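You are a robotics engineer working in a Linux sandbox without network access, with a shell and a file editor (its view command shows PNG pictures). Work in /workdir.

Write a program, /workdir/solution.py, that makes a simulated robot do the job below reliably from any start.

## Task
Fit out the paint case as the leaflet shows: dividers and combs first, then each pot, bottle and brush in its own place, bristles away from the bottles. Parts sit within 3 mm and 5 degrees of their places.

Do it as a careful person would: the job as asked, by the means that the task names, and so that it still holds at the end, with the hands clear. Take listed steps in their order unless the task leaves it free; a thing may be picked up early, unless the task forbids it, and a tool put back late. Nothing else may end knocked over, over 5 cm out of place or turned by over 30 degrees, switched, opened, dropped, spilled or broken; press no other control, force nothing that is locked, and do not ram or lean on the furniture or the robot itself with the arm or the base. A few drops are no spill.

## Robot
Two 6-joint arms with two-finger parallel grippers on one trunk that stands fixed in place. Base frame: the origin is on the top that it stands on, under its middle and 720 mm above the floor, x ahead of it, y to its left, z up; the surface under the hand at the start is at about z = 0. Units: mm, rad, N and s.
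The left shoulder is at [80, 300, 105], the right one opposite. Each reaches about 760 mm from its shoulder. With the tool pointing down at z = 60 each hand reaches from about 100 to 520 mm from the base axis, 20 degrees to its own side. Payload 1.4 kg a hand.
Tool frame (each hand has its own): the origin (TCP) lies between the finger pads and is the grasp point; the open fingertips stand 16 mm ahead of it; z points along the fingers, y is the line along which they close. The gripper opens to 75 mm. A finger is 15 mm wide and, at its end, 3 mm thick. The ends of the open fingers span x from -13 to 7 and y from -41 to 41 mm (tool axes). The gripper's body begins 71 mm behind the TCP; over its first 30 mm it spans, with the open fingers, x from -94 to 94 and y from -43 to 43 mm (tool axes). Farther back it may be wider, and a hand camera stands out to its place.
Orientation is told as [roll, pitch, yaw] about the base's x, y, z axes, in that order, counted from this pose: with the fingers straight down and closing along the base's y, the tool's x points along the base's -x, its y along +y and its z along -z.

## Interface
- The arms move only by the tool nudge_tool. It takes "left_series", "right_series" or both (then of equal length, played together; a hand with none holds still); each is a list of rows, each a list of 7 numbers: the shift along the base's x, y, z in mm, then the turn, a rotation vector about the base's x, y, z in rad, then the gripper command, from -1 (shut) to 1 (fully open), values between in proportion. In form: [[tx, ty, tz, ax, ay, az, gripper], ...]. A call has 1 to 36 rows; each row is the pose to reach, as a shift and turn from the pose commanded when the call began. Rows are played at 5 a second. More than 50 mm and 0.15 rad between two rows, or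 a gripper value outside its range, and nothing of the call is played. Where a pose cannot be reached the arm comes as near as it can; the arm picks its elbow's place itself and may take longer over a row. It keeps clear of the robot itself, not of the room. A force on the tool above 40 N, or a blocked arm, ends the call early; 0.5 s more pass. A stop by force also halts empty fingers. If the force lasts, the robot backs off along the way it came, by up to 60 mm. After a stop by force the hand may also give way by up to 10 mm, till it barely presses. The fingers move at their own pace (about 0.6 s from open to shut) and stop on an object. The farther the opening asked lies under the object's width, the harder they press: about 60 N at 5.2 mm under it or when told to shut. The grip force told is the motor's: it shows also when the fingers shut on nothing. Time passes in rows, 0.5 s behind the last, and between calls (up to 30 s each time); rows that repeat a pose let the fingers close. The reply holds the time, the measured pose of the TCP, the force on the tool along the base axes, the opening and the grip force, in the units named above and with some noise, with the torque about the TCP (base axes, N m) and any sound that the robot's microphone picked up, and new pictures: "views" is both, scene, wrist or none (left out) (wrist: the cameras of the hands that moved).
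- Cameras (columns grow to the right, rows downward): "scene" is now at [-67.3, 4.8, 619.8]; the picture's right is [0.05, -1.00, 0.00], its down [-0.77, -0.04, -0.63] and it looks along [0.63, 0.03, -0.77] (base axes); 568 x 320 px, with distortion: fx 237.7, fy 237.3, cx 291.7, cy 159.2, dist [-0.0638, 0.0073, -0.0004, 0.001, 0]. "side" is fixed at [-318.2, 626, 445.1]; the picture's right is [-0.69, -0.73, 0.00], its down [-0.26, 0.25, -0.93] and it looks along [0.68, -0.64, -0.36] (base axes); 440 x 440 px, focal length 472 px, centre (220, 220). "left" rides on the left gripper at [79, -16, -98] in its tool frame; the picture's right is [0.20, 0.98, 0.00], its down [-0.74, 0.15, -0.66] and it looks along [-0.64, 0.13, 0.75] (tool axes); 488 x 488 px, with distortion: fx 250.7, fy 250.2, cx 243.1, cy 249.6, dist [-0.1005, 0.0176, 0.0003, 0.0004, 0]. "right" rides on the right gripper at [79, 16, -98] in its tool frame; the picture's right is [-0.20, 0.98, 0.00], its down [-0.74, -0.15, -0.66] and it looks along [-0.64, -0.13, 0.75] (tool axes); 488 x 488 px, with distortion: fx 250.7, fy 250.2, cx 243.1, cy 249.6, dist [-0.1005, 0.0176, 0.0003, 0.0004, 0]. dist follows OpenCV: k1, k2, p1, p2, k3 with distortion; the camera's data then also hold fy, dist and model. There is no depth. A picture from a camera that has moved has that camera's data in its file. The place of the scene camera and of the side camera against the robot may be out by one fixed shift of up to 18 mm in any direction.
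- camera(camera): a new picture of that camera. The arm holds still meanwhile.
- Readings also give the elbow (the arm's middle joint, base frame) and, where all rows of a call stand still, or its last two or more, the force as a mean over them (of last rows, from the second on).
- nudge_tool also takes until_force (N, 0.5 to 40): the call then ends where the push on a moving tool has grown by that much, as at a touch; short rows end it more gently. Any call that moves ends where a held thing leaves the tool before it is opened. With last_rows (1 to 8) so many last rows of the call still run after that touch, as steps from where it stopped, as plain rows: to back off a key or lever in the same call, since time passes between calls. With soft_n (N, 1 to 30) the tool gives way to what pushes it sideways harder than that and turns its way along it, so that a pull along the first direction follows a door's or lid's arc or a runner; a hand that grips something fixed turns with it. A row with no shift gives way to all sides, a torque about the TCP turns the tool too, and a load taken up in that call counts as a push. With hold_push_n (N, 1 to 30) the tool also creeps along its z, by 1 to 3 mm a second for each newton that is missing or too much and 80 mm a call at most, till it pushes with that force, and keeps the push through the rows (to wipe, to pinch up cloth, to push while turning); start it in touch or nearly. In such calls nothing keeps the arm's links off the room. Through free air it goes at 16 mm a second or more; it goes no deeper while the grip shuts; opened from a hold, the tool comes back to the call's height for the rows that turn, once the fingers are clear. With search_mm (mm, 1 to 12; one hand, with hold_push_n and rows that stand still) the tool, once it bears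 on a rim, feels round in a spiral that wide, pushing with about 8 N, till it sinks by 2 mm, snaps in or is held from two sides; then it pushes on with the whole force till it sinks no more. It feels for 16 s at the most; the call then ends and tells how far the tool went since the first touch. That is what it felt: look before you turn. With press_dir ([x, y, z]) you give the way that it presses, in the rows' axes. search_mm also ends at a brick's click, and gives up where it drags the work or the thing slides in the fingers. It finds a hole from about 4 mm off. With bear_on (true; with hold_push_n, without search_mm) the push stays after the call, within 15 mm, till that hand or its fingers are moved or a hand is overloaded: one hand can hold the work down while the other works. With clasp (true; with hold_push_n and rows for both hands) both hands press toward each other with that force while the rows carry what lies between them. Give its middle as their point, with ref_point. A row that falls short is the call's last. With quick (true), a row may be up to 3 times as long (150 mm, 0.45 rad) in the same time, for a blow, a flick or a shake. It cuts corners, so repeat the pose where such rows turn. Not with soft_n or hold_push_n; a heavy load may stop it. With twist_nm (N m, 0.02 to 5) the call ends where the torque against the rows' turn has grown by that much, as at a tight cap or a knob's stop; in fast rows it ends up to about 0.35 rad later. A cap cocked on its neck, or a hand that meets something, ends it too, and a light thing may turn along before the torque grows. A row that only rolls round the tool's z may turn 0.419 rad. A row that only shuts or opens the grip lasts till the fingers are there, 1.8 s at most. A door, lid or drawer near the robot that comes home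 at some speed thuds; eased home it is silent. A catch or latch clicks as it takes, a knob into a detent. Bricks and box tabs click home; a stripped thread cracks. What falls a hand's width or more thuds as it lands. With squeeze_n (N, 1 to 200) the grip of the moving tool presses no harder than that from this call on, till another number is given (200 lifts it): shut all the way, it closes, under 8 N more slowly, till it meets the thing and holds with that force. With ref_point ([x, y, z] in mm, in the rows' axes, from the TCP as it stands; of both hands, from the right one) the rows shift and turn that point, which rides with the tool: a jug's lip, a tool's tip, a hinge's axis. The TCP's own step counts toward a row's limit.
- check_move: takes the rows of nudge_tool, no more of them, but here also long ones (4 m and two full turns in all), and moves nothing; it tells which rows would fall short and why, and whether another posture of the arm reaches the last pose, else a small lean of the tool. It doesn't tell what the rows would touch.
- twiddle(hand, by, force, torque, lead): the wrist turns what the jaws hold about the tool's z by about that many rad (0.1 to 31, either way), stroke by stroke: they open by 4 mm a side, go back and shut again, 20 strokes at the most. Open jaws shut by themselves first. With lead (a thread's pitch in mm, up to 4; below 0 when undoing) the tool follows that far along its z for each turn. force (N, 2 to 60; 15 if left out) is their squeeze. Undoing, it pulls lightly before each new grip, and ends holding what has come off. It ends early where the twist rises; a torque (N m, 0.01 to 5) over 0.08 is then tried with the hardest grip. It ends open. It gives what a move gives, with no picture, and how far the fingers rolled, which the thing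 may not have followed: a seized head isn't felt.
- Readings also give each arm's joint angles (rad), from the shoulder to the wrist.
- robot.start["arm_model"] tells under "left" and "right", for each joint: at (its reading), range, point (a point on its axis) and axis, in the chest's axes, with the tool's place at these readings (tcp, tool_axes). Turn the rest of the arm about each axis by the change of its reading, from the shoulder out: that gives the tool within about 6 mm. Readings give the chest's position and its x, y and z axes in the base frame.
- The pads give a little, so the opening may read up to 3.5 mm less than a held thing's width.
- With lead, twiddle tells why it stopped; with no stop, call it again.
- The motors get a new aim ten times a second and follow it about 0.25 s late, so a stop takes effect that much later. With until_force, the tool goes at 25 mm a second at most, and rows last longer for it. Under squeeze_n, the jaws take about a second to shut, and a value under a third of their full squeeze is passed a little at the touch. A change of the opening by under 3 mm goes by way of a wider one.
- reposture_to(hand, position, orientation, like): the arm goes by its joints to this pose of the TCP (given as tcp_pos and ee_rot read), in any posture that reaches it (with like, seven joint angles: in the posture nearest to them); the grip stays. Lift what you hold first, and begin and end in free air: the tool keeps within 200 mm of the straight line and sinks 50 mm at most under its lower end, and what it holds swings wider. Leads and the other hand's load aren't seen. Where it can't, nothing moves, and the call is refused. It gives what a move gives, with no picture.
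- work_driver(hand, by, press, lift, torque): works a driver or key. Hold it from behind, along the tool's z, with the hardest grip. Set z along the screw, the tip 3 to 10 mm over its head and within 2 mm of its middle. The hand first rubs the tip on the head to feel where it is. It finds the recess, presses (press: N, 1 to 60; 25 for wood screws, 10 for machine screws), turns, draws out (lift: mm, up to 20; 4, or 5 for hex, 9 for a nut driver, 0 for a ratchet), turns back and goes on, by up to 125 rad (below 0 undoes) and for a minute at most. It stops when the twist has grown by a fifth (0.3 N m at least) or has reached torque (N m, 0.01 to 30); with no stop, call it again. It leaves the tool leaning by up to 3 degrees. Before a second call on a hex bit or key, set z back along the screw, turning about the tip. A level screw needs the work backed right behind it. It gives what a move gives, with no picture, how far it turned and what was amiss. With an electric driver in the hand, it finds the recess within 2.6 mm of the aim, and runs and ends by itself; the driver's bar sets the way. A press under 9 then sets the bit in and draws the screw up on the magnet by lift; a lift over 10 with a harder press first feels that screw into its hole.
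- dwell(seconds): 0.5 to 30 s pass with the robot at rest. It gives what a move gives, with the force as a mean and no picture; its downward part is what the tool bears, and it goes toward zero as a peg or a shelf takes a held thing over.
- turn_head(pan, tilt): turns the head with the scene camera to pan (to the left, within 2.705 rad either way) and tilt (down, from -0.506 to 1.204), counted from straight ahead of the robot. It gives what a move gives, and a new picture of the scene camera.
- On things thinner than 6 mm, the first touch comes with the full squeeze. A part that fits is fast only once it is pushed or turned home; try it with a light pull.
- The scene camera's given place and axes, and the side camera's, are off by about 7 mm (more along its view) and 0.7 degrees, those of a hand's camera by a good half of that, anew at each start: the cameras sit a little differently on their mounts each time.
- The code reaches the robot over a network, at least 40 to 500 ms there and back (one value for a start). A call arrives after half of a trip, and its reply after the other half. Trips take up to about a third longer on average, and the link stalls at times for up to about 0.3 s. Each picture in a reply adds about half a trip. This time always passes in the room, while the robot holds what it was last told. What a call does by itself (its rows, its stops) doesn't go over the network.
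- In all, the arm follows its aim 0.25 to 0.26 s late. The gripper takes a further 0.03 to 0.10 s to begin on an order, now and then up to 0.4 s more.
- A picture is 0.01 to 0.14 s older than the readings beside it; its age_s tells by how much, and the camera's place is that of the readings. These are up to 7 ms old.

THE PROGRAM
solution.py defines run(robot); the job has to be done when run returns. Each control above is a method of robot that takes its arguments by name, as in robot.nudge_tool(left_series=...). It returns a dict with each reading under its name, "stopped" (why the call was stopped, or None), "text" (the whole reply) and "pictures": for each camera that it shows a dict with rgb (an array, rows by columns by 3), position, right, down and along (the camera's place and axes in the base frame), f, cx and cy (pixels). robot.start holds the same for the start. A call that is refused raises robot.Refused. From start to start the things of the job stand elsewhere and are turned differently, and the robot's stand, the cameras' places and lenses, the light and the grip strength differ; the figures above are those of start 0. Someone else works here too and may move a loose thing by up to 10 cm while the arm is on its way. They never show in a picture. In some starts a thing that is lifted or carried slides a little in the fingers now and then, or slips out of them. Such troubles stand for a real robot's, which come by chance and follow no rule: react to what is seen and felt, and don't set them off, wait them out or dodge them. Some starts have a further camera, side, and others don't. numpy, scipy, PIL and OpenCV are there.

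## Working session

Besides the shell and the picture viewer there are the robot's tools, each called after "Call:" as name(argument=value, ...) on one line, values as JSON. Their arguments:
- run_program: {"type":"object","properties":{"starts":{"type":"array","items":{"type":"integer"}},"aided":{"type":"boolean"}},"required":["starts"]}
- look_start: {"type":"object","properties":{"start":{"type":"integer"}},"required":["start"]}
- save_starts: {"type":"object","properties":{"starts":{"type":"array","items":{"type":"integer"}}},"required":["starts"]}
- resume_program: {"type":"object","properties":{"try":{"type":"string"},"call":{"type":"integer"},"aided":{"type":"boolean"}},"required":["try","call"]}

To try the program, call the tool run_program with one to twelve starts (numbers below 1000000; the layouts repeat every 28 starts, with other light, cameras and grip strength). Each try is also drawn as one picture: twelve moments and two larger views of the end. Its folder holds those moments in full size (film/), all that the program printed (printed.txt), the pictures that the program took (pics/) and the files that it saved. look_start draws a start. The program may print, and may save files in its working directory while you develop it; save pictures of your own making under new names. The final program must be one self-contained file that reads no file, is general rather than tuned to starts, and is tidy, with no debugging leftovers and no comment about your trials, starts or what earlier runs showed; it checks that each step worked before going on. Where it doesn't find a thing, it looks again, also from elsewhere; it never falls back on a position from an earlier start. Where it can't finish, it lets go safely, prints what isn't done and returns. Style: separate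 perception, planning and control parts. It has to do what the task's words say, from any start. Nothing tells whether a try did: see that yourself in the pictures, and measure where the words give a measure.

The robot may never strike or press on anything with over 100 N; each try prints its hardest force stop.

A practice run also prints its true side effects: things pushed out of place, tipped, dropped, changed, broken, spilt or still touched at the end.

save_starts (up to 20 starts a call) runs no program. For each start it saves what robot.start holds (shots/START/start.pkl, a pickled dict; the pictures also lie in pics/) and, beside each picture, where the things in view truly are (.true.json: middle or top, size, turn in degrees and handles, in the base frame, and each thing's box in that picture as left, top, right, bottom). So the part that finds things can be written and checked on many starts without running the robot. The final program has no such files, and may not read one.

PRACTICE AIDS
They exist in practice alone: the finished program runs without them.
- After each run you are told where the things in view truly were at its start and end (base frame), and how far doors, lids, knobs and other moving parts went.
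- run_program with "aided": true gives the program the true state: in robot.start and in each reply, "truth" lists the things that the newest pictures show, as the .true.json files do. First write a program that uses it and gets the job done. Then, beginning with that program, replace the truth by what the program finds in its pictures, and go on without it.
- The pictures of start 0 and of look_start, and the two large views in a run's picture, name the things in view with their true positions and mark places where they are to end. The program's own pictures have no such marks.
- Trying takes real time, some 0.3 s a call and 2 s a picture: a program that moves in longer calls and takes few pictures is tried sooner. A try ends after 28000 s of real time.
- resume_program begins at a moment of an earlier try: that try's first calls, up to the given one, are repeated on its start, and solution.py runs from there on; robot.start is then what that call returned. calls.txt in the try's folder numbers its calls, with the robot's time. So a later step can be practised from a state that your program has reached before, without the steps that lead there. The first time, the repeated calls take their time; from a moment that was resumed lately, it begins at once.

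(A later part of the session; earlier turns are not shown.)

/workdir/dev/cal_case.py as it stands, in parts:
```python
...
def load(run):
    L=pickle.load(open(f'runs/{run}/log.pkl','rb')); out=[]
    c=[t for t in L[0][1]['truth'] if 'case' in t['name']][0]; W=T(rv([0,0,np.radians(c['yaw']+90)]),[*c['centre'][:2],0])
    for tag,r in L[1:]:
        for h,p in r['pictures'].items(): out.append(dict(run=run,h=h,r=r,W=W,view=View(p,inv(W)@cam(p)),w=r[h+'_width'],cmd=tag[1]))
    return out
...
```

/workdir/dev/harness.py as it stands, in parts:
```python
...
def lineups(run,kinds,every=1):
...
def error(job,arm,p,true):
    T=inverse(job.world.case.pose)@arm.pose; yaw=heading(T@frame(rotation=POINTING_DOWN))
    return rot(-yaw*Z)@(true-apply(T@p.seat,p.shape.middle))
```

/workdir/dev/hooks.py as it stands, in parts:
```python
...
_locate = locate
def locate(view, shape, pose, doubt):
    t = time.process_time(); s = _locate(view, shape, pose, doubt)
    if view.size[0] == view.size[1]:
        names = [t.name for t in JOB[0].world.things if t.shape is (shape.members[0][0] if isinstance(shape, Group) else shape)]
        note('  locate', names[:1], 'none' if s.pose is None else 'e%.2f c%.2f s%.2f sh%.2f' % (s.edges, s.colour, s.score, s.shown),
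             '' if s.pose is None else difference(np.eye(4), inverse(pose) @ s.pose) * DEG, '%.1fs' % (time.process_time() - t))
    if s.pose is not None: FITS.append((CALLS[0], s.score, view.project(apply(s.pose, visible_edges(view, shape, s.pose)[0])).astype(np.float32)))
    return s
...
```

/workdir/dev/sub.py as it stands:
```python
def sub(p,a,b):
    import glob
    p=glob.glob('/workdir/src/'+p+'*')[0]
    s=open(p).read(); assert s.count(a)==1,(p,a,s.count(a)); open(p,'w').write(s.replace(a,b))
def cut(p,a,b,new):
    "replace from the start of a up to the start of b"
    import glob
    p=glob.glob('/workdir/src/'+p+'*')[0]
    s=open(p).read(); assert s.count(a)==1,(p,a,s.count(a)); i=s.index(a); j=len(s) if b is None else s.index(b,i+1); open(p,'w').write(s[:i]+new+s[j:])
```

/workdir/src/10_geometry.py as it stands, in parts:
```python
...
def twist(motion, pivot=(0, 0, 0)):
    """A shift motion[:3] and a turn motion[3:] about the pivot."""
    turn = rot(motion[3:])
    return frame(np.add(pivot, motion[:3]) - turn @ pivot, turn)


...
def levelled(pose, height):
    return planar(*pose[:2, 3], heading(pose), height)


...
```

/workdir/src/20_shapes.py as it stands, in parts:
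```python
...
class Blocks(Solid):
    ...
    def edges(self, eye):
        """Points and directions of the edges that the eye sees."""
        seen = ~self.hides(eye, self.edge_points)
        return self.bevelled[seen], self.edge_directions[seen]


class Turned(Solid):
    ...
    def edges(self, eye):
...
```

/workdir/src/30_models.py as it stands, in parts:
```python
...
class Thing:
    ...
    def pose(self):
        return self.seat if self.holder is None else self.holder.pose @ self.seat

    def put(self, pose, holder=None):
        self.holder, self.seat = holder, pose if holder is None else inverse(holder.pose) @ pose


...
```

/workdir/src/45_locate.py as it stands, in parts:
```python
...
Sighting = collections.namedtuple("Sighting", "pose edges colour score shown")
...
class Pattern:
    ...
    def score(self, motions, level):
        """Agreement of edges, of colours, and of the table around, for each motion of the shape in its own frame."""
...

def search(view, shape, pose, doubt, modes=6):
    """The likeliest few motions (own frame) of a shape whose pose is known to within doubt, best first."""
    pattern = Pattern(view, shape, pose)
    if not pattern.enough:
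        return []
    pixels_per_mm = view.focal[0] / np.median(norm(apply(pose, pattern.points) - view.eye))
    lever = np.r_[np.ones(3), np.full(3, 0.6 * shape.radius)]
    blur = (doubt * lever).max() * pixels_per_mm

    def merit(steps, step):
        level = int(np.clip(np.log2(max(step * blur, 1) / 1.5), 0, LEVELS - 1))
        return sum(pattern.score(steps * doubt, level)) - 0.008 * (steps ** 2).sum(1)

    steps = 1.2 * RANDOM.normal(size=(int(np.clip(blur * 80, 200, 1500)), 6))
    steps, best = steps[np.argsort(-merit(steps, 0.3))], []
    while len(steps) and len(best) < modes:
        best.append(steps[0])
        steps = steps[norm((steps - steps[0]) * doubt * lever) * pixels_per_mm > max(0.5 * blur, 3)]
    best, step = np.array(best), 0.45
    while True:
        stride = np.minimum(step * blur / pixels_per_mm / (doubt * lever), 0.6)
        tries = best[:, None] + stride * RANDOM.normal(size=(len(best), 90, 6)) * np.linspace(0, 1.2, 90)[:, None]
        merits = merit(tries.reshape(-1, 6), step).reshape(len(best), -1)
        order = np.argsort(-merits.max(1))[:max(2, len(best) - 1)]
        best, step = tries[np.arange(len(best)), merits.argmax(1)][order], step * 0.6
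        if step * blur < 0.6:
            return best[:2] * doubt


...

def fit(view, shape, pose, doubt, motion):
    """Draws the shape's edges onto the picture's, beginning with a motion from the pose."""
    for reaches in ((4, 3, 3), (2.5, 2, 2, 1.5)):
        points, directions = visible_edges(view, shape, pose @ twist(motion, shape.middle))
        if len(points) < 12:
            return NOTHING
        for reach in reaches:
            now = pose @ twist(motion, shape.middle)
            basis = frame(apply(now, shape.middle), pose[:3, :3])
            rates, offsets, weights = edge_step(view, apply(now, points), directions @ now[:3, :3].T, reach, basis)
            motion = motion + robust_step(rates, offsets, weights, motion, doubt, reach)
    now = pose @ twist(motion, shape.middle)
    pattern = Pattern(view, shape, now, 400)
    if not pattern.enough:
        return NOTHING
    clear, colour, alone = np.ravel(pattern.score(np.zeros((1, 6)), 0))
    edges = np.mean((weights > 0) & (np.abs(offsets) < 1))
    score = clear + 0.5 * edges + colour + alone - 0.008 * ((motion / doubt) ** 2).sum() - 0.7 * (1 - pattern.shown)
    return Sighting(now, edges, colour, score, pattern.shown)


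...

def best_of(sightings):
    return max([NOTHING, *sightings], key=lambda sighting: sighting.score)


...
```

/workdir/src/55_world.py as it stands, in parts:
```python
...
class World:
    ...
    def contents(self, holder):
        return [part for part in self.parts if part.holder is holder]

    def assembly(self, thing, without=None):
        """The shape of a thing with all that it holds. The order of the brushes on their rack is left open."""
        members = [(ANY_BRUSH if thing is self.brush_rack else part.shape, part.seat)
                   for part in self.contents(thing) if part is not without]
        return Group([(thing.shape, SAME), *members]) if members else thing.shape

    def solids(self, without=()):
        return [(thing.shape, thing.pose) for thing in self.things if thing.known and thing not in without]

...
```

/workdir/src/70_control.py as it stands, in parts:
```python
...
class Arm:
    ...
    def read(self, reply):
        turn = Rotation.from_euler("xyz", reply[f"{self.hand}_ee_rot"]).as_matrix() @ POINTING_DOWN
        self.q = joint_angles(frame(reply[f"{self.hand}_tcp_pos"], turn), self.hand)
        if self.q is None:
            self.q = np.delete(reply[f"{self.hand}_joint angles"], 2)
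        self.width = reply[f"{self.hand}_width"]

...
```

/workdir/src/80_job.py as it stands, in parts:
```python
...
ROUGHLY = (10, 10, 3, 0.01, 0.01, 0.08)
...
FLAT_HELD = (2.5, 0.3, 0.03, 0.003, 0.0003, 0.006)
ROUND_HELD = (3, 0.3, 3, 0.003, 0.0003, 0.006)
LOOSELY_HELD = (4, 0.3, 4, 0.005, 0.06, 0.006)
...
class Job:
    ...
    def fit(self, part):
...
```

View /workdir/start0/pics/000_scene.png

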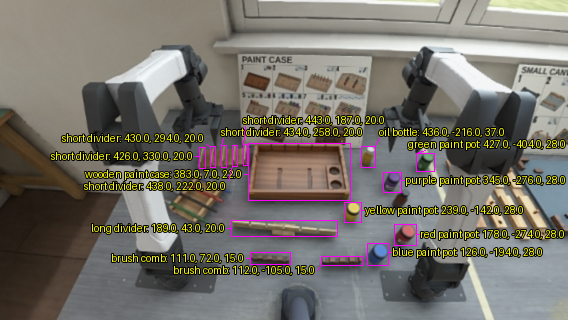

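```bash
cd /workdir; cat dev/harness.py dev/show.py dev/multi.py dev/stat.py dev/inhand.py dev/lib.py; ls runs | tail -20; ls runs/024_start1 | head -60
```

```text
# collects the line-up pictures of aided runs, with the state before and after, and the truth
exec(open('dev/off.py').read()); exec(open('dev/truth.py').read())
import re
def lineups(run,kinds,every=1):
    n=0
    for d in sorted(glob.glob('/workdir/runs/'+run+'_*')):
        R=Run(d.split('/')[-1]); job=R.job; by={p.name:p for p in job.world.parts}
        for l in open(d+'/log.txt'):
            m=re.match(r'(\d+) checkpoint lined up (.*) wall',l)
            if m and by[m[2]].kind in kinds and int(m[1]) in R.looks:
                n+=1
                if n%every: continue
                c=int(m[1]); p=by[m[2]]; tr=R.R[c]['truth']; C=true_case(tr)
                job,arm,view=R.at(c); before=(p.seat.copy(),job.world.case.pose.copy()); restore(job,d+'/state_%s.pkl'%c)
                est=apply(inverse(job.world.case.pose)@p.pose,p.shape.middle); t=None if C is None else true_of(tr,p,apply(C,est))
                if t or p.kind=='brush': yield d[-7:]+':%d'%c,R,c,job,arm,view,p,before,t and apply(inverse(C),t['centre'])
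def error(job,arm,p,true):
    T=inverse(job.world.case.pose)@arm.pose; yaw=heading(T@frame(rotation=POINTING_DOWN))
    return rot(-yaw*Z)@(true-apply(T@p.seat,p.shape.middle))
# python dev/show.py run scale cols call... : pictures with the best fits drawn (rotated upright)
import sys,pickle,glob,cv2,numpy as np
run=sorted(glob.glob('/workdir/runs/'+sys.argv[1]+'*'),key=len)[0]; sc=float(sys.argv[2]); cols=int(sys.argv[3]); L=pickle.load(open(run+'/log.pkl','rb'))
shots=[c for c,n,kw,r in L['replies'] if r['pictures'] and n!='start']
files=sorted(f for f in glob.glob(run+'/pics/*.png') if not f.split('/')[-1].startswith('000_'))[-len(shots):]
ims=[]
for a in sys.argv[4:] or shots:
    a=str(a); plain=a.endswith('p'); a=a.rstrip('p'); crop=None
    if ':' in a: a,*crop=a.split(':'); crop=[int(c) for c in crop]
    c=int(a); im=cv2.imread(files[shots.index(c)]); wrist=im.shape[0]==im.shape[1]
    im=cv2.resize(im,None,fx=sc,fy=sc,interpolation=cv2.INTER_CUBIC if sc>1 else cv2.INTER_AREA)
    for k,(cc,score,px) in enumerate([f for f in L['fits'] if f[0]==c and not plain]):
        for u in px: cv2.circle(im,tuple(int(round(v)) for v in ((u+.5)*sc-.5)*16),12,[(0,255,0),(255,0,255),(0,255,255),(255,255,0)][k%4],-1,cv2.LINE_AA,4)
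    if wrist: im=np.ascontiguousarray(im[::-1,::-1])
    if crop: x,y,w=[int(v*sc) for v in crop]; im=np.ascontiguousarray(im[y:y+w,x:x+w])
    cv2.putText(im,str(c),(4,16),0,.6,(0,0,255),2); ims.append(im)
H=max(i.shape[0] for i in ims);W=max(i.shape[1] for i in ims)
ims=[cv2.copyMakeBorder(i,0,H-i.shape[0],0,W-i.shape[1],0) for i in ims]
while len(ims)%cols: ims.append(ims[0]*0)
cv2.imwrite('/workdir/v/a.png',np.vstack([np.hstack(ims[i:i+cols]) for i in range(0,len(ims),cols)]))
# python dev/multi.py scale cols run:call[:x:y:w][p] ...
import sys,subprocess,cv2,numpy as np
ims=[]
for a in sys.argv[3:]:
    run,c=a.split(':',1); subprocess.run(['python','dev/show.py',run,sys.argv[1],'1',c]); im=cv2.imread('v/a.png'); cv2.putText(im,run,(60,16),0,.5,(0,0,255),1); ims.append(im)
cols=int(sys.argv[2]); H=max(i.shape[0] for i in ims);W=max(i.shape[1] for i in ims)
ims=[cv2.copyMakeBorder(i,0,H-i.shape[0],0,W-i.shape[1],0) for i in ims]
while len(ims)%cols: ims.append(ims[0]*0)
cv2.imwrite('/workdir/v/a.png',np.vstack([np.hstack(ims[i:i+cols]) for i in range(0,len(ims),cols)]))
# python dev/stat.py run : per kind, tries per step and inspection errors
import sys,glob,re,collections,numpy as np
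np.set_printoptions(precision=1,suppress=True,linewidth=200)
S=collections.defaultdict(list); I=collections.defaultdict(list); H=collections.defaultdict(list)
for d in sorted(glob.glob('/workdir/runs/'+sys.argv[1]+'_*')):
    kind=None; seq=''
    for l in open(d+'/log.txt'):
        m=re.match(r'\d+ checkpoint lined up (.*) wall',l)
        if m: n=m[1]; kind=[k for k in ('long','short','comb','pot','bottle','brush') if k in n][0]; seq=''
        m=re.match(r'\d+ +step (\d)',l)
        if m: seq+=m[1]
        m=re.match(r'\d+ +home (\S+)',l)
        if m: S[kind].append(seq+('!' if float(m[1])>6 else '')); H[kind].append(float(m[1]))
        if "doesn't go in" in l: S[kind].append(seq+'X')
        m=re.match(r'\d+ inspected .* \[(.*)\]',l)
        if m: I[kind].append([float(x) for x in m[1].split()])
        if 'inspected' in l and 'unseen' in l: S[kind].append('unseen')
for k in S:
    print(k,dict(collections.Counter(S[k]).most_common())); a=np.array(I[k]); print('   home',np.percentile(H[k],[5,50,95]),'insp mean',a.mean(0),'sd',a.std(0),'n>2.6',(np.linalg.norm(a[:,:3],axis=1)>2.6).sum(),'of',len(a))
# first in-hand fit after each grip: firm and loose shifts
import sys,glob,re,collections,numpy as np
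np.set_printoptions(precision=1,suppress=True,linewidth=200)
F=collections.defaultdict(list)
for d in sorted(glob.glob('/workdir/runs/'+sys.argv[1]+'_*')):
    ls=open(d+'/log.txt').read().split('\n')
    for i,l in enumerate(ls):
        if re.match(r'\d+ width',l):
            fs=[re.match(r"(\d+) +locate \['(.*)'\] e(\S+) c(\S+) s(\S+) sh(\S+) \[(.*)\]",x) for x in ls[i+1:i+3]]
            if all(fs):
                n=fs[0][2]; k=n if 'pot' in n or 'bottle' in n else [k for k in ('long','short','comb','brush') if k in n][0]
                F[k].append([float(x) for f in fs for x in f[7].split()]+[float(f[j]) for f in fs for j in (3,5)]+[int(d.split('start')[1]),int(fs[0][1])])
for k,a in F.items():
    a=np.array(a); print(k,len(a),'firm',a[:,[0,1,2]].mean(0),a[:,[0,1,2]].std(0),'loose',a[:,[6,8,10]].mean(0),a[:,[6,8,10]].std(0),'e %.2f min %.2f'%(a[:,12].mean(),a[:,12].min()))
    for r in a:
        if abs(r[0]-np.median(a[:,0]))>3 or abs(r[10])>3.5 or r[12]<.6: print('      ',int(r[-2]),int(r[-1]),r[[0,1,2]],r[[6,8,10]],r[12:16])
import glob,pickle,sys,json,os,time
for _f in sorted(glob.glob('/workdir/src/*.py')): exec(compile(open(_f).read(),_f,'exec'))
np.set_printoptions(precision=2,suppress=True,linewidth=200)
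def readpose(r,h): return frame(r[h+'_tcp_pos'],Rotation.from_euler('xyz',r[h+'_ee_rot']).as_matrix()@POINTING_DOWN)
def campose(p):
    u,_,v=np.linalg.svd(np.array([p['right'],p['down'],p['along']]).T); return frame(p['position'],u@v)
def draw(view,P,im=None,col=(0,255,0),sc=2):
    if im is None: im=cv2.resize(view.rgb[...,::-1],None,fx=sc,fy=sc,interpolation=cv2.INTER_CUBIC)
    for u in view.project(P):
        if view.contains(u,0): cv2.circle(im,tuple(int(round(v)) for v in ((u+.5)*sc-.5)*16),14,col,-1,cv2.LINE_AA,4)
    return im
def mont(ims,cols,out='v/a.png'):
    H=max(i.shape[0] for i in ims);W=max(i.shape[1] for i in ims)
    ims=[cv2.copyMakeBorder(np.ascontiguousarray(i),0,H-i.shape[0],0,W-i.shape[1],0) for i in ims]
    while len(ims)%cols: ims.append(ims[0]*0)
    cv2.imwrite(out,np.vstack([np.hstack(ims[i:i+cols]) for i in range(0,len(ims),cols)]))
016_start0
017_start0
018_start0
019_start0
020_start0
021_start0
022_start0
023_start0
024_start1
024_start10
024_start11
024_start12
024_start2
024_start3
024_start4
024_start5
024_start6
024_start7
024_start8
024_start9
calls.txt
film
film.png
log.pkl
log.txt
pics
printed.txt
solution.py
state_105.pkl
state_112.pkl
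state_120.pkl
state_127.pkl
state_136.pkl
state_143.pkl
state_151.pkl
state_158.pkl
state_167.pkl
state_176.pkl
state_189.pkl
state_191.pkl
state_200.pkl
state_208.pkl
state_219.pkl
state_226.pkl
state_238.pkl
state_247.pkl
state_257.pkl
state_266.pkl
state_282.pkl
state_37.pkl
state_48.pkl
state_58.pkl
state_66.pkl
state_77.pkl
state_87.pkl
state_97.pkl
```

```bash
cd /workdir; export OMP_NUM_THREADS=1 OPENBLAS_NUM_THREADS=1; cat dev/truth.py; cat > dev/t.py <<'E'
exec(open('dev/harness.py').read())
import collections
res=collections.defaultdict(list)
for tag,R,c,job,arm,view,p,before,true in lineups('024',('long','short','comb','pot','bottle'),2):
    if true is None: continue
    case=job.world.case
    p.seat=before[0].copy(); case.put(before[1])
    s=locate(view,p.shape,p.pose,LOOSELY_HELD)
    if s.pose is None: continue
    p.put(s.pose,arm); view.blinds.append((p.shape,p.pose))
    view.blinds+=job.world.solids([case,*job.world.contents(case),job.world.leaflet,p])
    sc=locate(view,job.world.assembly(case),levelled(case.pose,0),ROUGHLY); case.put(sc.pose)
    e=error(job,arm,p,true); res[p.kind].append(np.r_[e,s.edges,s.score,sc.edges,sc.score,sc.shown])
for k,a in res.items():
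    a=np.array(a); print(k,len(a),'mean',a.mean(0),'sd',a.std(0)[:3],'min',a.min(0)[3:],'max',np.abs(a[:,:3]).max(0))
E
time python dev/t.py
```

```text
# truth helpers (aided runs)
def kind_of(n): return next((k for k in ('case','long','short','comb','pot','bottle') if k in n),None)
_W=World()
def true_case(truth):
    "pose of the case, sharpened by the dividers and combs that sit in it"
    c=[t for t in truth if 'case' in t['name']]
    if not c: return None
    c=c[0]; P=planar(*c['centre'][:2],np.radians(c['yaw']+90)); A=[[1,0,0],[0,1,0],[0,0,1/.0175]]; b=[0,0,0]
    for t in truth:
        k=kind_of(t['name'])
        if k in('long','short','comb'):
            p=apply(inverse(P),t['centre']); part=_W.of_kind(k)[0]
            g=min((apply(pl,part.shape.middle) for pl in part.places),key=lambda g:norm(g-p))
            if norm(g-p)<3.5 and abs(g[2]-p[2])<1.2:
                A+=[[.75,0,-.75*g[1]],[0,.75,.75*g[0]]]; b+=list(.75*(p-g)[:2])
    return P@planar(*np.linalg.lstsq(np.array(A,float),np.array(b,float),rcond=None)[0])
def true_of(truth,part,near):
    key={'long':'long','short':'short','comb':'comb'}.get(part.kind,part.name.split()[0])
    ts=[t for t in truth if key in t['name'] and kind_of(t['name'])==part.kind]
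    return min(ts,key=lambda t:norm(np.array(t['centre'])-near)) if ts else None
long 5 mean [-1.17 -0.18 -0.07  0.91  1.26  0.97  1.75  0.47] sd [1.92 0.37 0.43] min [0.79 1.19 0.93 1.61 0.35] max [4.86 0.64 0.8 ]
short 27 mean [ 0.28 -0.02 -0.37  0.92  1.5   0.92  1.64  0.63] sd [0.79 0.42 0.74] min [0.84 1.38 0.87 1.41 0.37] max [1.99 1.19 2.74]
comb 8 mean [0.23 0.3  2.76 0.78 0.96 0.92 1.67 0.65] sd [0.74 0.28 4.71] min [0.42 0.59 0.89 1.55 0.53] max [ 2.04  0.68 14.32]
pot 29 mean [-0.44 -0.11 -0.12  0.9   1.65  0.87  1.47  0.6 ] sd [0.66 0.46 0.39] min [0.57 1.29 0.75 1.15 0.37] max [3.04 1.26 0.97]
bottle 5 mean [ 1.02  0.25 -2.69  0.79  1.37  0.84  1.25  0.44] sd [0.94 0.15 3.54] min [0.54 1.15 0.79 1.2  0.41] max [2.14 0.37 9.58]
real	2m37.532s
user	2m16.361s
sys	0m2.066s
```

```bash
cd /workdir; export OMP_NUM_THREADS=1 OPENBLAS_NUM_THREADS=1; cat > dev/t.py <<'E'
exec(open('dev/harness.py').read())
import collections
for tag,R,c,job,arm,view,p,before,true in lineups('024',sys.argv[1:],1):
    if true is None: continue
    case=job.world.case; out=''
    for doubt in (ROUND_HELD if p.round else FLAT_HELD,LOOSELY_HELD):
        p.seat=before[0].copy()
        s=locate(view,p.shape,p.pose,doubt)
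        if s.pose is None: continue
        p.put(s.pose,arm); out+=' %s e%.2f c%.2f s%.2f |'%(error(job,arm,p,true).round(1),s.edges,s.colour,s.score)
    p.seat=before[0].copy(); s=fit(view,p.shape,p.pose,np.array(LOOSELY_HELD),np.zeros(6)); p.put(s.pose,arm); out+=' %s e%.2f c%.2f s%.2f'%(error(job,arm,p,true).round(1),s.edges,s.colour,s.score)
    print(tag,p.name,out)
E
python dev/t.py comb long > /tmp/a.txt & python dev/t.py bottle > /tmp/b.txt; wait; cat /tmp/a.txt /tmp/b.txt
```

```text
_start1:48 long divider  [-0.  -0.8  0.5] e0.93 c0.78 s1.30 | [-0.  -0.8  0.3] e0.93 c0.78 s1.31 | [-0.  -0.8  0.2] e0.93 c0.78 s1.31
_start1:58 long divider  [ 0.1 -0.7  2.2] e0.86 c0.68 s1.14 | [-0.7 -0.7  0.1] e0.94 c0.79 s1.32 | [-0.7 -0.7  0. ] e0.94 c0.79 s1.32
_start1:66 long divider  [ 0.8 -0.5  6.7] e0.77 c0.63 s0.97 | [-0.7 -0.5  2.2] e0.95 c0.77 s1.26 | [-0.7 -0.6  2.2] e0.95 c0.77 s1.26
_start1:176 comb 1  [0.4 0.  0.8] e0.92 c0.39 s0.91 | [0.5 0.  0.9] e0.91 c0.39 s0.91 | [0.5 0.  0.9] e0.91 c0.39 s0.91
start10:49 long divider  [-0.7  0.1  0.8] e0.95 c0.91 s1.42 | [-1.1  0.1  1. ] e0.97 c0.90 s1.41 | [-1.1  0.1  1. ] e0.97 c0.90 s1.41
start10:152 comb 2  [-1.4  0.9  2.7] e0.79 c0.66 s1.13 | [-0.1  0.5  0.4] e0.90 c0.64 s1.21 | [-0.   0.5  0.4] e0.90 c0.64 s1.21
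start11:47 long divider  [-0.7  0.1 -0.2] e0.96 c0.85 s1.36 | [-1.2  0.2  0.4] e0.95 c0.85 s1.36 | [-1.2  0.2  0.3] e0.95 c0.85 s1.36
start11:57 long divider  [-5.6  0.3  8.9] e0.44 c0.93 s0.80 | [-1.2 -0.2  0.7] e0.91 c0.82 s1.25 | [ 4.8 -0.2  0.3] e0.80 c0.83 s1.12
start11:128 comb 1  [-1.1  0.4  2.3] e0.85 c0.34 s0.86 | [0.8 0.6 0.1] e0.92 c0.28 s0.88 | [0.8 0.6 0.1] e0.92 c0.28 s0.88
start11:153 comb 2  [-0.4  0.1  0.6] e0.81 c0.68 s1.25 | [-0.   0.1 -0.2] e0.83 c0.67 s1.24 | [-0.   0.1 -0.2] e0.83 c0.67 s1.24
start12:42 long divider  [-0.  -0.8 -0.5] e0.66 c0.57 s0.76 | [-0.2 -0.8 -1. ] e0.76 c0.60 s0.89 | [-0.2 -0.8 -1. ] e0.76 c0.60 s0.89
_start2:60 long divider  [0.3 0.6 0.1] e0.90 c0.84 s1.30 | [ 0.4  0.7 -0.5] e0.93 c0.83 s1.31 | [ 0.4  0.7 -0.5] e0.93 c0.83 s1.31
_start2:156 comb 1  [-0.2  0.1  1.3] e0.83 c0.45 s0.95 | [ 0.3  0.2 -0. ] e0.83 c0.44 s0.93 | [ 0.3  0.2 -0. ] e0.82 c0.44 s0.93
_start3:46 long divider  [-0.2 -0.7 -0.3] e0.90 c0.91 s1.31 | [-0.4 -0.7 -1.9] e0.90 c0.91 s1.32 | [-0.4 -0.7 -1.9] e0.90 c0.91 s1.32
_start3:148 comb 1  [ 2.5 -0.3 -1.1] e0.62 c0.19 s0.56 | [-0.1 -0.9 -0.3] e0.73 c0.21 s0.69 | [-0.1 -0.9 -0.3] e0.72 c0.21 s0.68
_start3:168 comb 2  [-2.6 -0.7  1.8] e0.64 c0.30 s0.73 | [ 0.2 -0.3  0.3] e0.83 c0.19 s0.78 | [ 0.2 -0.3  0.3] e0.82 c0.19 s0.78
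_start4:42 long divider  [ 0.3 -0.1  0.2] e0.88 c0.84 s1.19 | [ 0.5  0.2 -0.9] e0.95 c0.82 s1.24 | [ 0.5  0.2 -0.9] e0.93 c0.82 s1.22
_start4:140 comb 1  [0.3 0.3 0.9] e0.91 c0.37 s0.89 | [6.  0.9 5.3] e0.32 c0.50 s0.53 | [0.5 0.4 0.1] e0.93 c0.34 s0.87
_start4:156 comb 2  [-0.6 -0.5  1.6] e0.88 c0.24 s0.75 | [-2.1 -0.1  8.2] e0.27 c0.51 s0.43 | [ 0.  -0.3 -0.3] e0.89 c0.24 s0.77
_start5:45 long divider  [ 0.3 -0.4  0.2] e0.91 c0.85 s1.30 | [-0.1 -0.4  0.3] e0.93 c0.82 s1.30 | [-0.1 -0.4  0.4] e0.93 c0.82 s1.30
_start5:150 comb 1  [-0.4 -0.7  1. ] e0.85 c0.45 s0.98 | [-4.6 -0.3  4.9] e0.37 c0.69 s0.73 | [-0.3 -0.6  0.7] e0.84 c0.45 s0.96
_start5:165 comb 2  [-1.3 -0.1  2.2] e0.85 c0.59 s1.13 | [-0.4  0.2  0.6] e0.90 c0.54 s1.12 | [-0.4  0.1  0.6] e0.90 c0.54 s1.12
_start6:44 long divider  [ 0.9 -0.1 -0.4] e0.86 c0.89 s1.25 | [ 1.1  0.  -0.9] e0.87 c0.84 s1.21 | [ 1.1  0.  -0.9] e0.85 c0.84 s1.20
_start6:55 long divider  [-6.7 -0.2  7.5] e0.34 c0.94 s0.79 | [ 0.8 -0.2 -0.9] e0.88 c0.86 s1.20 | [ 1.1 -0.   4.6] e0.38 c0.92 s0.81
_start6:64 long divider  [-2.9 -0.4  7.9] e0.34 c0.96 s0.84 | [-0.3 -0.1  0.6] e0.90 c0.87 s1.25 | [-1.3 -0.4  2.8] e0.61 c0.98 s1.13
_start6:74 long divider  [-1.6 -0.3  8. ] e0.25 c0.85 s0.67 | [ 0.1 -0.1 -0.8] e0.91 c0.78 s1.19 | [-2.  -0.3  7.9] e0.31 c0.85 s0.72
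_start7:44 long divider  [ 0.  -0.  -0.3] e0.90 c0.62 s1.03 | [-0.7 -0.3  0.6] e0.98 c0.65 s1.12 | [-0.7 -0.3  0.6] e0.98 c0.65 s1.12
_start7:146 comb 1  [-0.4  0.3  2.5] e0.91 c0.26 s0.80 | [-0.2  0.4  1.7] e0.96 c0.25 s0.82 | [-0.2  0.4  1.7] e0.96 c0.25 s0.82
_start7:165 comb 2  [-0.3  0.5  0.7] e0.91 c0.60 s1.12 | [-0.1  0.6 -0.1] e0.87 c0.59 s1.10 | [-0.1  0.6 -0. ] e0.88 c0.59 s1.10
_start8:44 long divider  [ 0.4 -0.1 -1.4] e0.87 c0.81 s1.11 | [ 0.2 -0.1 -0.9] e0.87 c0.87 s1.18 | [ 0.2 -0.1 -0.9] e0.86 c0.87 s1.18
_start8:144 comb 1  [-0.5  0.1  1.5] e0.88 c0.35 s0.83 | [0.1 0.3 0.2] e0.86 c0.35 s0.83 | [0.1 0.3 0.2] e0.87 c0.35 s0.83
_start8:162 comb 2  [-1.6 -0.1  1.7] e0.83 c0.34 s0.85 | [-0.   0.1 -0.2] e0.89 c0.32 s0.87 | [-0.   0.1 -0.2] e0.91 c0.32 s0.88
_start9:84 long divider  [ 0.1 -1.4  1.1] e0.91 c0.83 s1.27 | [ 0.7 -1.1 -0.5] e0.93 c0.82 s1.29 | [ 0.7 -1.1 -0.5] e0.93 c0.82 s1.29
_start9:172 comb 2  [-0.7 -0.1  0.9] e0.88 c0.41 s0.93 | [-0.1  0.  -0.8] e0.91 c0.40 s0.94 | [-0.1  0.  -0.8] e0.91 c0.40 s0.95
start10:312 oil bottle  [-0.7  0.4 -0.4] e0.90 c0.68 s1.58 | [-1.   0.4 -0.1] e0.93 c0.67 s1.58 | [-1.   0.4 -0.1] e0.92 c0.67 s1.57
start11:325 oil bottle  [-1.   0.4 -0.6] e0.82 c0.47 s1.27 | [ 0.9  0.3 -2. ] e0.82 c0.48 s1.30 | [ 0.7  0.3 -1.8] e0.80 c0.48 s1.30
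_start2:329 oil bottle  [-0.   0.4 -1.8] e0.87 c0.65 s1.52 | [ 0.3  0.3 -2. ] e0.88 c0.65 s1.52 | [ 0.3  0.3 -2. ] e0.87 c0.65 s1.51
_start3:346 oil bottle  [ 0.5 -0.2 -1.1] e0.82 c0.70 s1.48 | [ 0.7 -0.3 -1.4] e0.85 c0.70 s1.51 | [ 0.1 -0.   0.1] e0.75 c0.67 s1.33
_start4:325 oil bottle  [0.1 0.1 0.1] e0.88 c0.54 s1.50 | [0.1 0.2 0.4] e0.90 c0.53 s1.51 | [0.1 0.2 0.4] e0.90 c0.53 s1.51
_start8:342 oil bottle  [ 1.   0.5 -1.4] e0.64 c0.60 s1.25 | [ 3.3  0.2 -6.2] e0.58 c0.69 s1.24 | [ 2.3  0.4 -2.4] e0.75 c0.60 s1.34
_start8:351 oil bottle  [ 2.7 -0.2 -5.9] e0.51 c0.66 s1.17 | [ 2.4 -0.1 -2.3] e0.79 c0.57 s1.33 | [ 2.7 -0.1 -6.1] e0.54 c0.66 s1.18
_start8:357 oil bottle  [ 2.4 -0.  -9.9] e0.51 c0.69 s1.13 | [  2.4  -0.1 -10.3] e0.57 c0.70 s1.17 | [ 2.6 -0.1 -9. ] e0.43 c0.67 s1.06
_start9:315 oil bottle  [-0.4 -0.8 -0.1] e0.83 c0.55 s1.33 | [-0.  -0.7 -0.4] e0.87 c0.56 s1.37 | [-0.  -0.7 -0.4] e0.87 c0.56 s1.37
```

```bash
cd /workdir; export OMP_NUM_THREADS=1 OPENBLAS_NUM_THREADS=1; grep -h " plan " runs/024_*/log.txt | awk '{ if ($0 ~ /True/) print }' | cut -c1-70 | awk '{print $3,$4}' | sort | uniq -c; python - <<'E'
import json,glob,numpy as np
lo=[];
for s in range(28):
    T={}
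    for f in glob.glob(f'/workdir/shots/{s}/pics/*.true.json'):
        d=json.load(open(f)); d=d['things'] if isinstance(d,dict) and 'things' in d else d
        for t in d: T[(t['name'],tuple(t.get('centre') or t.get('top')))]=t
    c=[k[1] for k in T if 'case' in k[0]][0]
    P=np.array([k[1][:2] for k in T])
    print(s,c[:2],'x',P[:,0].min(),P[:,0].max(),'y',P[:,1].min(),P[:,1].max(),'rel',P[:,1].min()-c[1],P[:,1].max()-c[1])
E
python dev/multi.py 1.3 3 024_start8:342 024_start8:357p 024_start4:140p
```

```text
      1 black brush
      2 comb 2
      4 green pot
      3 orange pot
      1 purple pot
      4 short divider
      4 yellow pot
0 (383.0, 7.0) x 111.0 443.0 y -404.0 330.0 rel -411.0 323.0
1 (379.0, 325.0) x 129.0 448.0 y -140.0 679.0 rel -465.0 354.0
2 (368.0, 196.0) x 128.0 535.0 y -235.0 559.0 rel -431.0 363.0
3 (365.0, -111.0) x 125.0 481.0 y -525.0 230.0 rel -414.0 341.0
4 (324.0, 229.0) x 12.0 419.0 y -179.0 599.0 rel -408.0 370.0
5 (367.0, 319.0) x 77.0 570.0 y -118.0 672.0 rel -437.0 353.0
6 (382.0, 91.0) x 36.0 524.0 y -307.0 489.0 rel -398.0 398.0
7 (371.0, 200.0) x 80.0 479.0 y -158.0 522.0 rel -358.0 322.0
8 (378.0, 124.0) x 96.0 477.0 y -302.0 496.0 rel -426.0 372.0
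9 (381.0, 372.0) x 122.0 472.0 y -12.0 785.0 rel -384.0 413.0
10 (363.0, -46.0) x 44.0 510.0 y -472.0 327.0 rel -426.0 373.0
11 (385.0, -154.0) x 108.0 500.0 y -528.0 225.0 rel -374.0 379.0
12 (371.0, 0.0) x 42.0 489.0 y -403.0 371.0 rel -403.0 371.0
13 (376.0, 218.0) x 96.0 479.0 y -200.0 590.0 rel -418.0 372.0
14 (372.0, 33.0) x 70.0 519.0 y -337.0 450.0 rel -370.0 417.0
15 (366.0, 215.0) x 66.0 430.0 y -179.0 560.0 rel -394.0 345.0
16 (374.0, 83.0) x 64.0 460.0 y -344.0 499.0 rel -427.0 416.0
17 (369.0, 120.0) x 84.0 489.0 y -335.0 470.0 rel -455.0 350.0
18 (380.0, 195.0) x 108.0 502.0 y -163.0 583.0 rel -358.0 388.0
19 (382.0, 227.0) x 64.0 425.0 y -155.0 548.0 rel -382.0 321.0
20 (387.0, 120.0) x 116.0 424.0 y -275.0 464.0 rel -395.0 344.0
21 (372.0, 222.0) x 86.0 464.0 y -140.0 581.0 rel -362.0 359.0
22 (385.0, 155.0) x 60.0 571.0 y -219.0 519.0 rel -374.0 364.0
23 (366.0, -103.0) x 65.0 434.0 y -533.0 306.0 rel -430.0 409.0
24 (316.0, 150.0) x 32.0 424.0 y -240.0 505.0 rel -390.0 355.0
25 (373.0, 5.0) x 118.0 520.0 y -345.0 379.0 rel -350.0 374.0
26 (344.0, 118.0) x 96.0 572.0 y -319.0 491.0 rel -437.0 373.0
27 (371.0, -100.0) x 126.0 462.0 y -500.0 263.0 rel -400.0 363.0
```

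View /workdir/v/a.png

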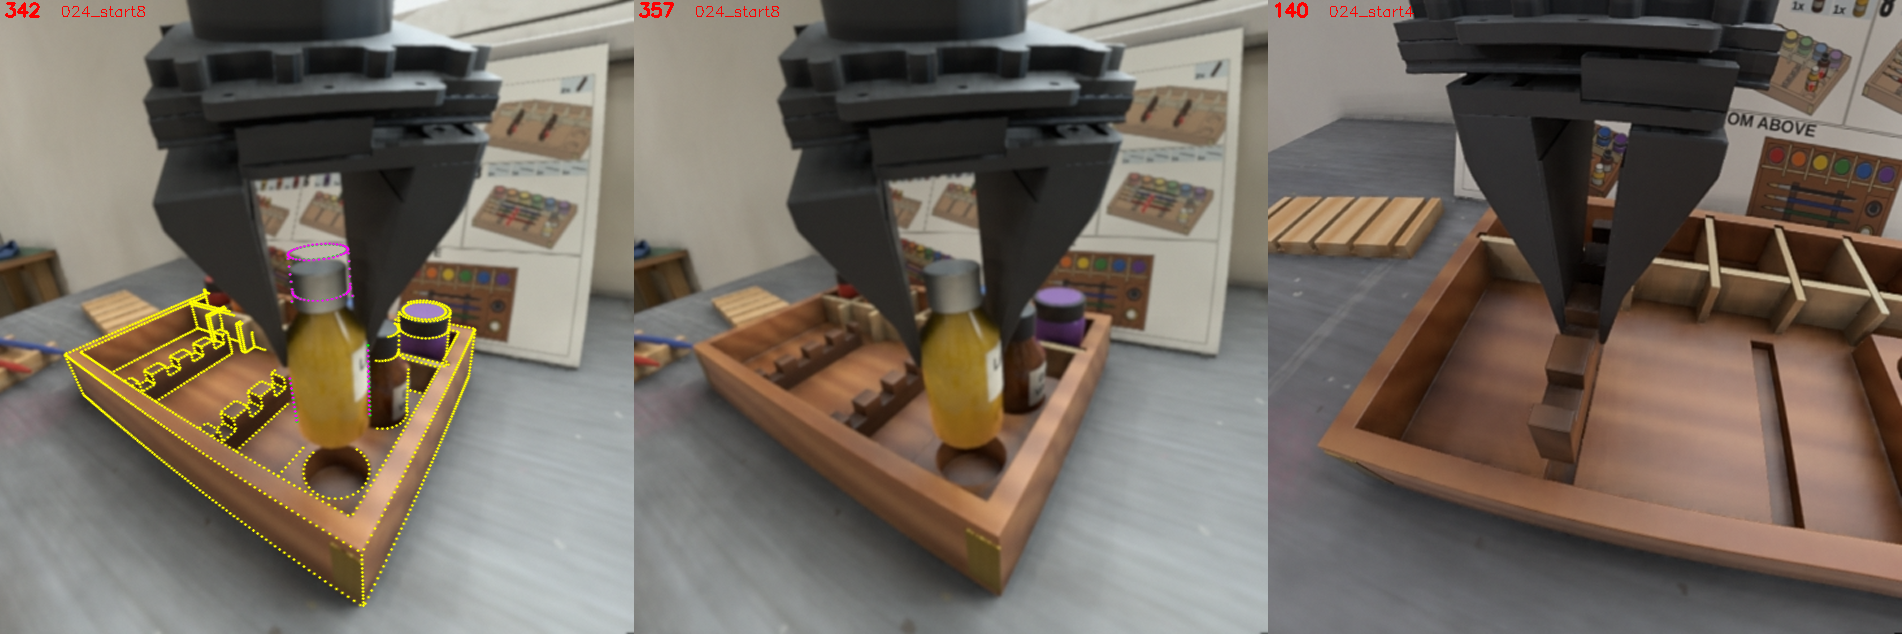

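```bash
cd /workdir; export OMP_NUM_THREADS=1 OPENBLAS_NUM_THREADS=1; cp -r src src_bak2; cat > /tmp/e.py <<'E'
exec(open('/workdir/dev/sub.py').read())
sub('45','def search(view, shape, pose, doubt, modes=6):','def search(view, shape, pose, doubt, tint, modes=6):')
sub('45','return sum(pattern.score(steps * doubt, level)) - 0.008 * (steps ** 2).sum(1)','return (1, tint, tint) @ np.array(pattern.score(steps * doubt, level)) - 0.008 * (steps ** 2).sum(1)')
sub('45','def fit(view, shape, pose, doubt, motion):','def fit(view, shape, pose, doubt, tint, motion):')
sub('45','''    score = clear + 0.5 * edges + colour + alone - 0.008 * ((motion / doubt) ** 2).sum() - 0.7 * (1 - pattern.shown)
    return Sighting(now, edges, colour, score, pattern.shown)''','''    score = clear + 0.5 * edges + tint * (colour + alone - 0.7 * (1 - pattern.shown))
    return Sighting(now, edges, colour, score - 0.008 * ((motion / doubt) ** 2).sum(), pattern.shown)''')
cut('45','def locate(view','def best_of','''def locate(view, shape, pose, doubt, tint=1.0):
    """The best sighting of a shape near a pose.

    doubt holds the six deviations in the shape's own frame; tint is how much colours count beside edges.
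    """
    doubt = np.asarray(doubt, float)
    motions = [np.zeros(6), *search(view, shape, pose, doubt, tint)]
    return best_of([fit(view, shape, pose, doubt, tint, motion) for motion in motions])


''')
E
python /tmp/e.py; sed -i 's/^def locate(view, shape, pose, doubt):/def locate(view, shape, pose, doubt, tint=1.0):/; s/s = _locate(view, shape, pose, doubt)/s = _locate(view, shape, pose, doubt, tint)/' dev/hooks.py
cat > dev/t.py <<'E'
exec(open('dev/harness.py').read())
import collections
res=collections.defaultdict(list); rng=np.random.default_rng(1)
for tag,R,c,job,arm,view,p,before,true in lineups('024',sys.argv[2:],int(sys.argv[1])):
    if true is None: continue
    p.seat=before[0].copy(); good=locate(view,p.shape,p.pose,LOOSELY_HELD,.2); 
    slide=rng.normal(size=6)*(4,0,5,0,.1,0)
    for tint in (0,.25):
      for name,m,doubt in (('same',np.zeros(6),LOOSELY_HELD),('slid',slide,LOOSELY_HELD),('slidwide',slide,(7,.3,8,.005,.15,.006)),('samewide',0*slide,(7,.3,8,.005,.15,.006))):
        p.seat=twist(m)@before[0]
        s=locate(view,p.shape,p.pose,doubt,tint)
        if s.pose is None: continue
        p.put(s.pose,arm); e=error(job,arm,p,true); res[p.kind,tint,name].append(np.r_[e,s.edges,s.score])
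for k,a in sorted(res.items()):
    a=np.array(a); bad=(np.abs(a[:,0])>2.5)|(np.abs(a[:,2])>3.5); g=a[~bad]
    print(k,len(a),'bad',bad.sum(),'mean',g.mean(0)[:3],'sd',g.std(0)[:3],'good min e,s',g.min(0)[3:],'bad e',a[bad,3])
E
python dev/t.py 1 comb long bottle > /tmp/a.txt & python dev/t.py 3 short pot > /tmp/b.txt; wait; cat /tmp/a.txt /tmp/b.txt
```

```text
('bottle', 0, 'same') 9 bad 1 mean [ 0.66  0.07 -1.22] sd [1.09 0.36 1.03] good min e,s [0.78 0.82] bad e [0.77]
('bottle', 0, 'samewide') 9 bad 1 mean [ 0.84  0.05 -1.38] sd [1.08 0.36 1.09] good min e,s [0.78 0.83] bad e [0.77]
('bottle', 0, 'slid') 9 bad 2 mean [ 0.54  0.02 -1.2 ] sd [0.97 0.39 0.97] good min e,s [0.77 0.81] bad e [0.75 0.76]
('bottle', 0, 'slidwide') 9 bad 1 mean [ 0.93  0.04 -1.45] sd [1.08 0.35 1.11] good min e,s [0.79 0.83] bad e [0.78]
('bottle', 0.25, 'same') 9 bad 1 mean [ 0.71  0.06 -1.26] sd [1.07 0.37 1.02] good min e,s [0.77 0.95] bad e [0.79]
('bottle', 0.25, 'samewide') 9 bad 1 mean [ 0.86  0.05 -1.39] sd [1.07 0.36 1.09] good min e,s [0.78 0.96] bad e [0.78]
('bottle', 0.25, 'slid') 9 bad 2 mean [ 0.55  0.02 -1.2 ] sd [0.97 0.39 0.97] good min e,s [0.77 0.94] bad e [0.75 0.58]
('bottle', 0.25, 'slidwide') 9 bad 1 mean [ 0.93  0.04 -1.46] sd [1.08 0.35 1.12] good min e,s [0.78 0.96] bad e [0.79]
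('comb', 0, 'same') 16 bad 0 mean [0.06 0.07 0.2 ] sd [0.3  0.41 0.57] good min e,s [0.73 0.8 ] bad e []
('comb', 0, 'samewide') 16 bad 0 mean [0.08 0.08 0.15] sd [0.3  0.41 0.56] good min e,s [0.73 0.8 ] bad e []
('comb', 0, 'slid') 16 bad 0 mean [0.08 0.07 0.17] sd [0.31 0.4  0.64] good min e,s [0.73 0.77] bad e []
('comb', 0, 'slidwide') 16 bad 0 mean [0.08 0.08 0.15] sd [0.3  0.41 0.56] good min e,s [0.72 0.79] bad e []
('comb', 0.25, 'same') 16 bad 0 mean [0.06 0.07 0.2 ] sd [0.31 0.41 0.57] good min e,s [0.73 0.77] bad e []
('comb', 0.25, 'samewide') 16 bad 0 mean [0.08 0.08 0.15] sd [0.3  0.41 0.56] good min e,s [0.73 0.77] bad e []
('comb', 0.25, 'slid') 16 bad 0 mean [0.08 0.07 0.17] sd [0.31 0.4  0.64] good min e,s [0.74 0.75] bad e []
('comb', 0.25, 'slidwide') 16 bad 0 mean [0.08 0.08 0.13] sd [0.3  0.41 0.56] good min e,s [0.72 0.76] bad e []
('long', 0, 'same') 18 bad 0 mean [-0.15 -0.26 -0.13] sd [0.67 0.45 0.94] good min e,s [0.76 0.81] bad e []
('long', 0, 'samewide') 18 bad 0 mean [-0.08 -0.25 -0.35] sd [0.7  0.46 0.95] good min e,s [0.76 0.81] bad e []
('long', 0, 'slid') 18 bad 5 mean [-0.19 -0.32  0.2 ] sd [0.71 0.39 1.21] good min e,s [0.76 0.8 ] bad e [0.76 0.94 0.37 0.61 0.8 ]
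('long', 0, 'slidwide') 18 bad 4 mean [-0.2  -0.28 -0.04] sd [0.69 0.46 0.78] good min e,s [0.77 0.81] bad e [0.92 0.38 0.62 0.81]
('long', 0.25, 'same') 18 bad 0 mean [-0.15 -0.26 -0.13] sd [0.67 0.45 0.94] good min e,s [0.76 0.83] bad e []
('long', 0.25, 'samewide') 18 bad 0 mean [-0.08 -0.25 -0.35] sd [0.71 0.46 0.95] good min e,s [0.76 0.83] bad e []
('long', 0.25, 'slid') 18 bad 6 mean [-0.2  -0.35  0.2 ] sd [0.73 0.4  1.29] good min e,s [0.76 0.82] bad e [0.67 0.91 0.4  0.6  0.77 0.8 ]
('long', 0.25, 'slidwide') 18 bad 6 mean [-0.14 -0.34 -0.16] sd [0.69 0.47 0.76] good min e,s [0.76 0.83] bad e [0.77 0.92 0.41 0.64 0.77 0.81]
('pot', 0, 'same') 20 bad 0 mean [-0.36 -0.07 -0.26] sd [0.48 0.47 0.39] good min e,s [0.8  0.84] bad e []
('pot', 0, 'samewide') 20 bad 0 mean [-0.31 -0.07 -0.3 ] sd [0.46 0.47 0.39] good min e,s [0.78 0.84] bad e []
('pot', 0, 'slid') 20 bad 2 mean [-0.39 -0.07 -0.26] sd [0.44 0.48 0.36] good min e,s [0.78 0.81] bad e [0.57 0.59]
('pot', 0, 'slidwide') 20 bad 0 mean [-0.3  -0.07 -0.31] sd [0.46 0.47 0.4 ] good min e,s [0.78 0.83] bad e []
('pot', 0.25, 'same') 20 bad 0 mean [-0.36 -0.07 -0.26] sd [0.48 0.47 0.39] good min e,s [0.79 1.01] bad e []
('pot', 0.25, 'samewide') 20 bad 0 mean [-0.31 -0.07 -0.3 ] sd [0.47 0.47 0.39] good min e,s [0.78 1.  ] bad e []
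('pot', 0.25, 'slid') 20 bad 3 mean [-0.4  -0.05 -0.26] sd [0.45 0.49 0.37] good min e,s [0.79 0.97] bad e [0.53 0.61 0.57]
('pot', 0.25, 'slidwide') 20 bad 0 mean [-0.3  -0.07 -0.31] sd [0.46 0.47 0.39] good min e,s [0.78 1.  ] bad e []
('short', 0, 'same') 15 bad 0 mean [ 0.32 -0.01 -0.47] sd [0.89 0.27 0.84] good min e,s [0.84 0.84] bad e []
('short', 0, 'samewide') 15 bad 0 mean [ 0.35 -0.   -0.51] sd [0.95 0.27 0.94] good min e,s [0.84 0.84] bad e []
('short', 0, 'slid') 15 bad 1 mean [ 0.41  0.04 -0.51] sd [0.86 0.27 0.98] good min e,s [0.8  0.78] bad e [0.95]
('short', 0, 'slidwide') 15 bad 0 mean [ 0.38  0.01 -0.59] sd [0.96 0.26 0.92] good min e,s [0.83 0.82] bad e []
('short', 0.25, 'same') 15 bad 0 mean [ 0.27 -0.01 -0.52] sd [0.86 0.27 0.88] good min e,s [0.84 0.97] bad e []
('short', 0.25, 'samewide') 15 bad 0 mean [ 0.36 -0.   -0.5 ] sd [0.95 0.27 0.93] good min e,s [0.84 0.97] bad e []
('short', 0.25, 'slid') 15 bad 1 mean [ 0.39  0.04 -0.55] sd [0.91 0.27 1.01] good min e,s [0.83 0.93] bad e [0.95]
('short', 0.25, 'slidwide') 15 bad 0 mean [ 0.38  0.   -0.58] sd [0.97 0.27 0.91] good min e,s [0.84 0.96] bad e []
```

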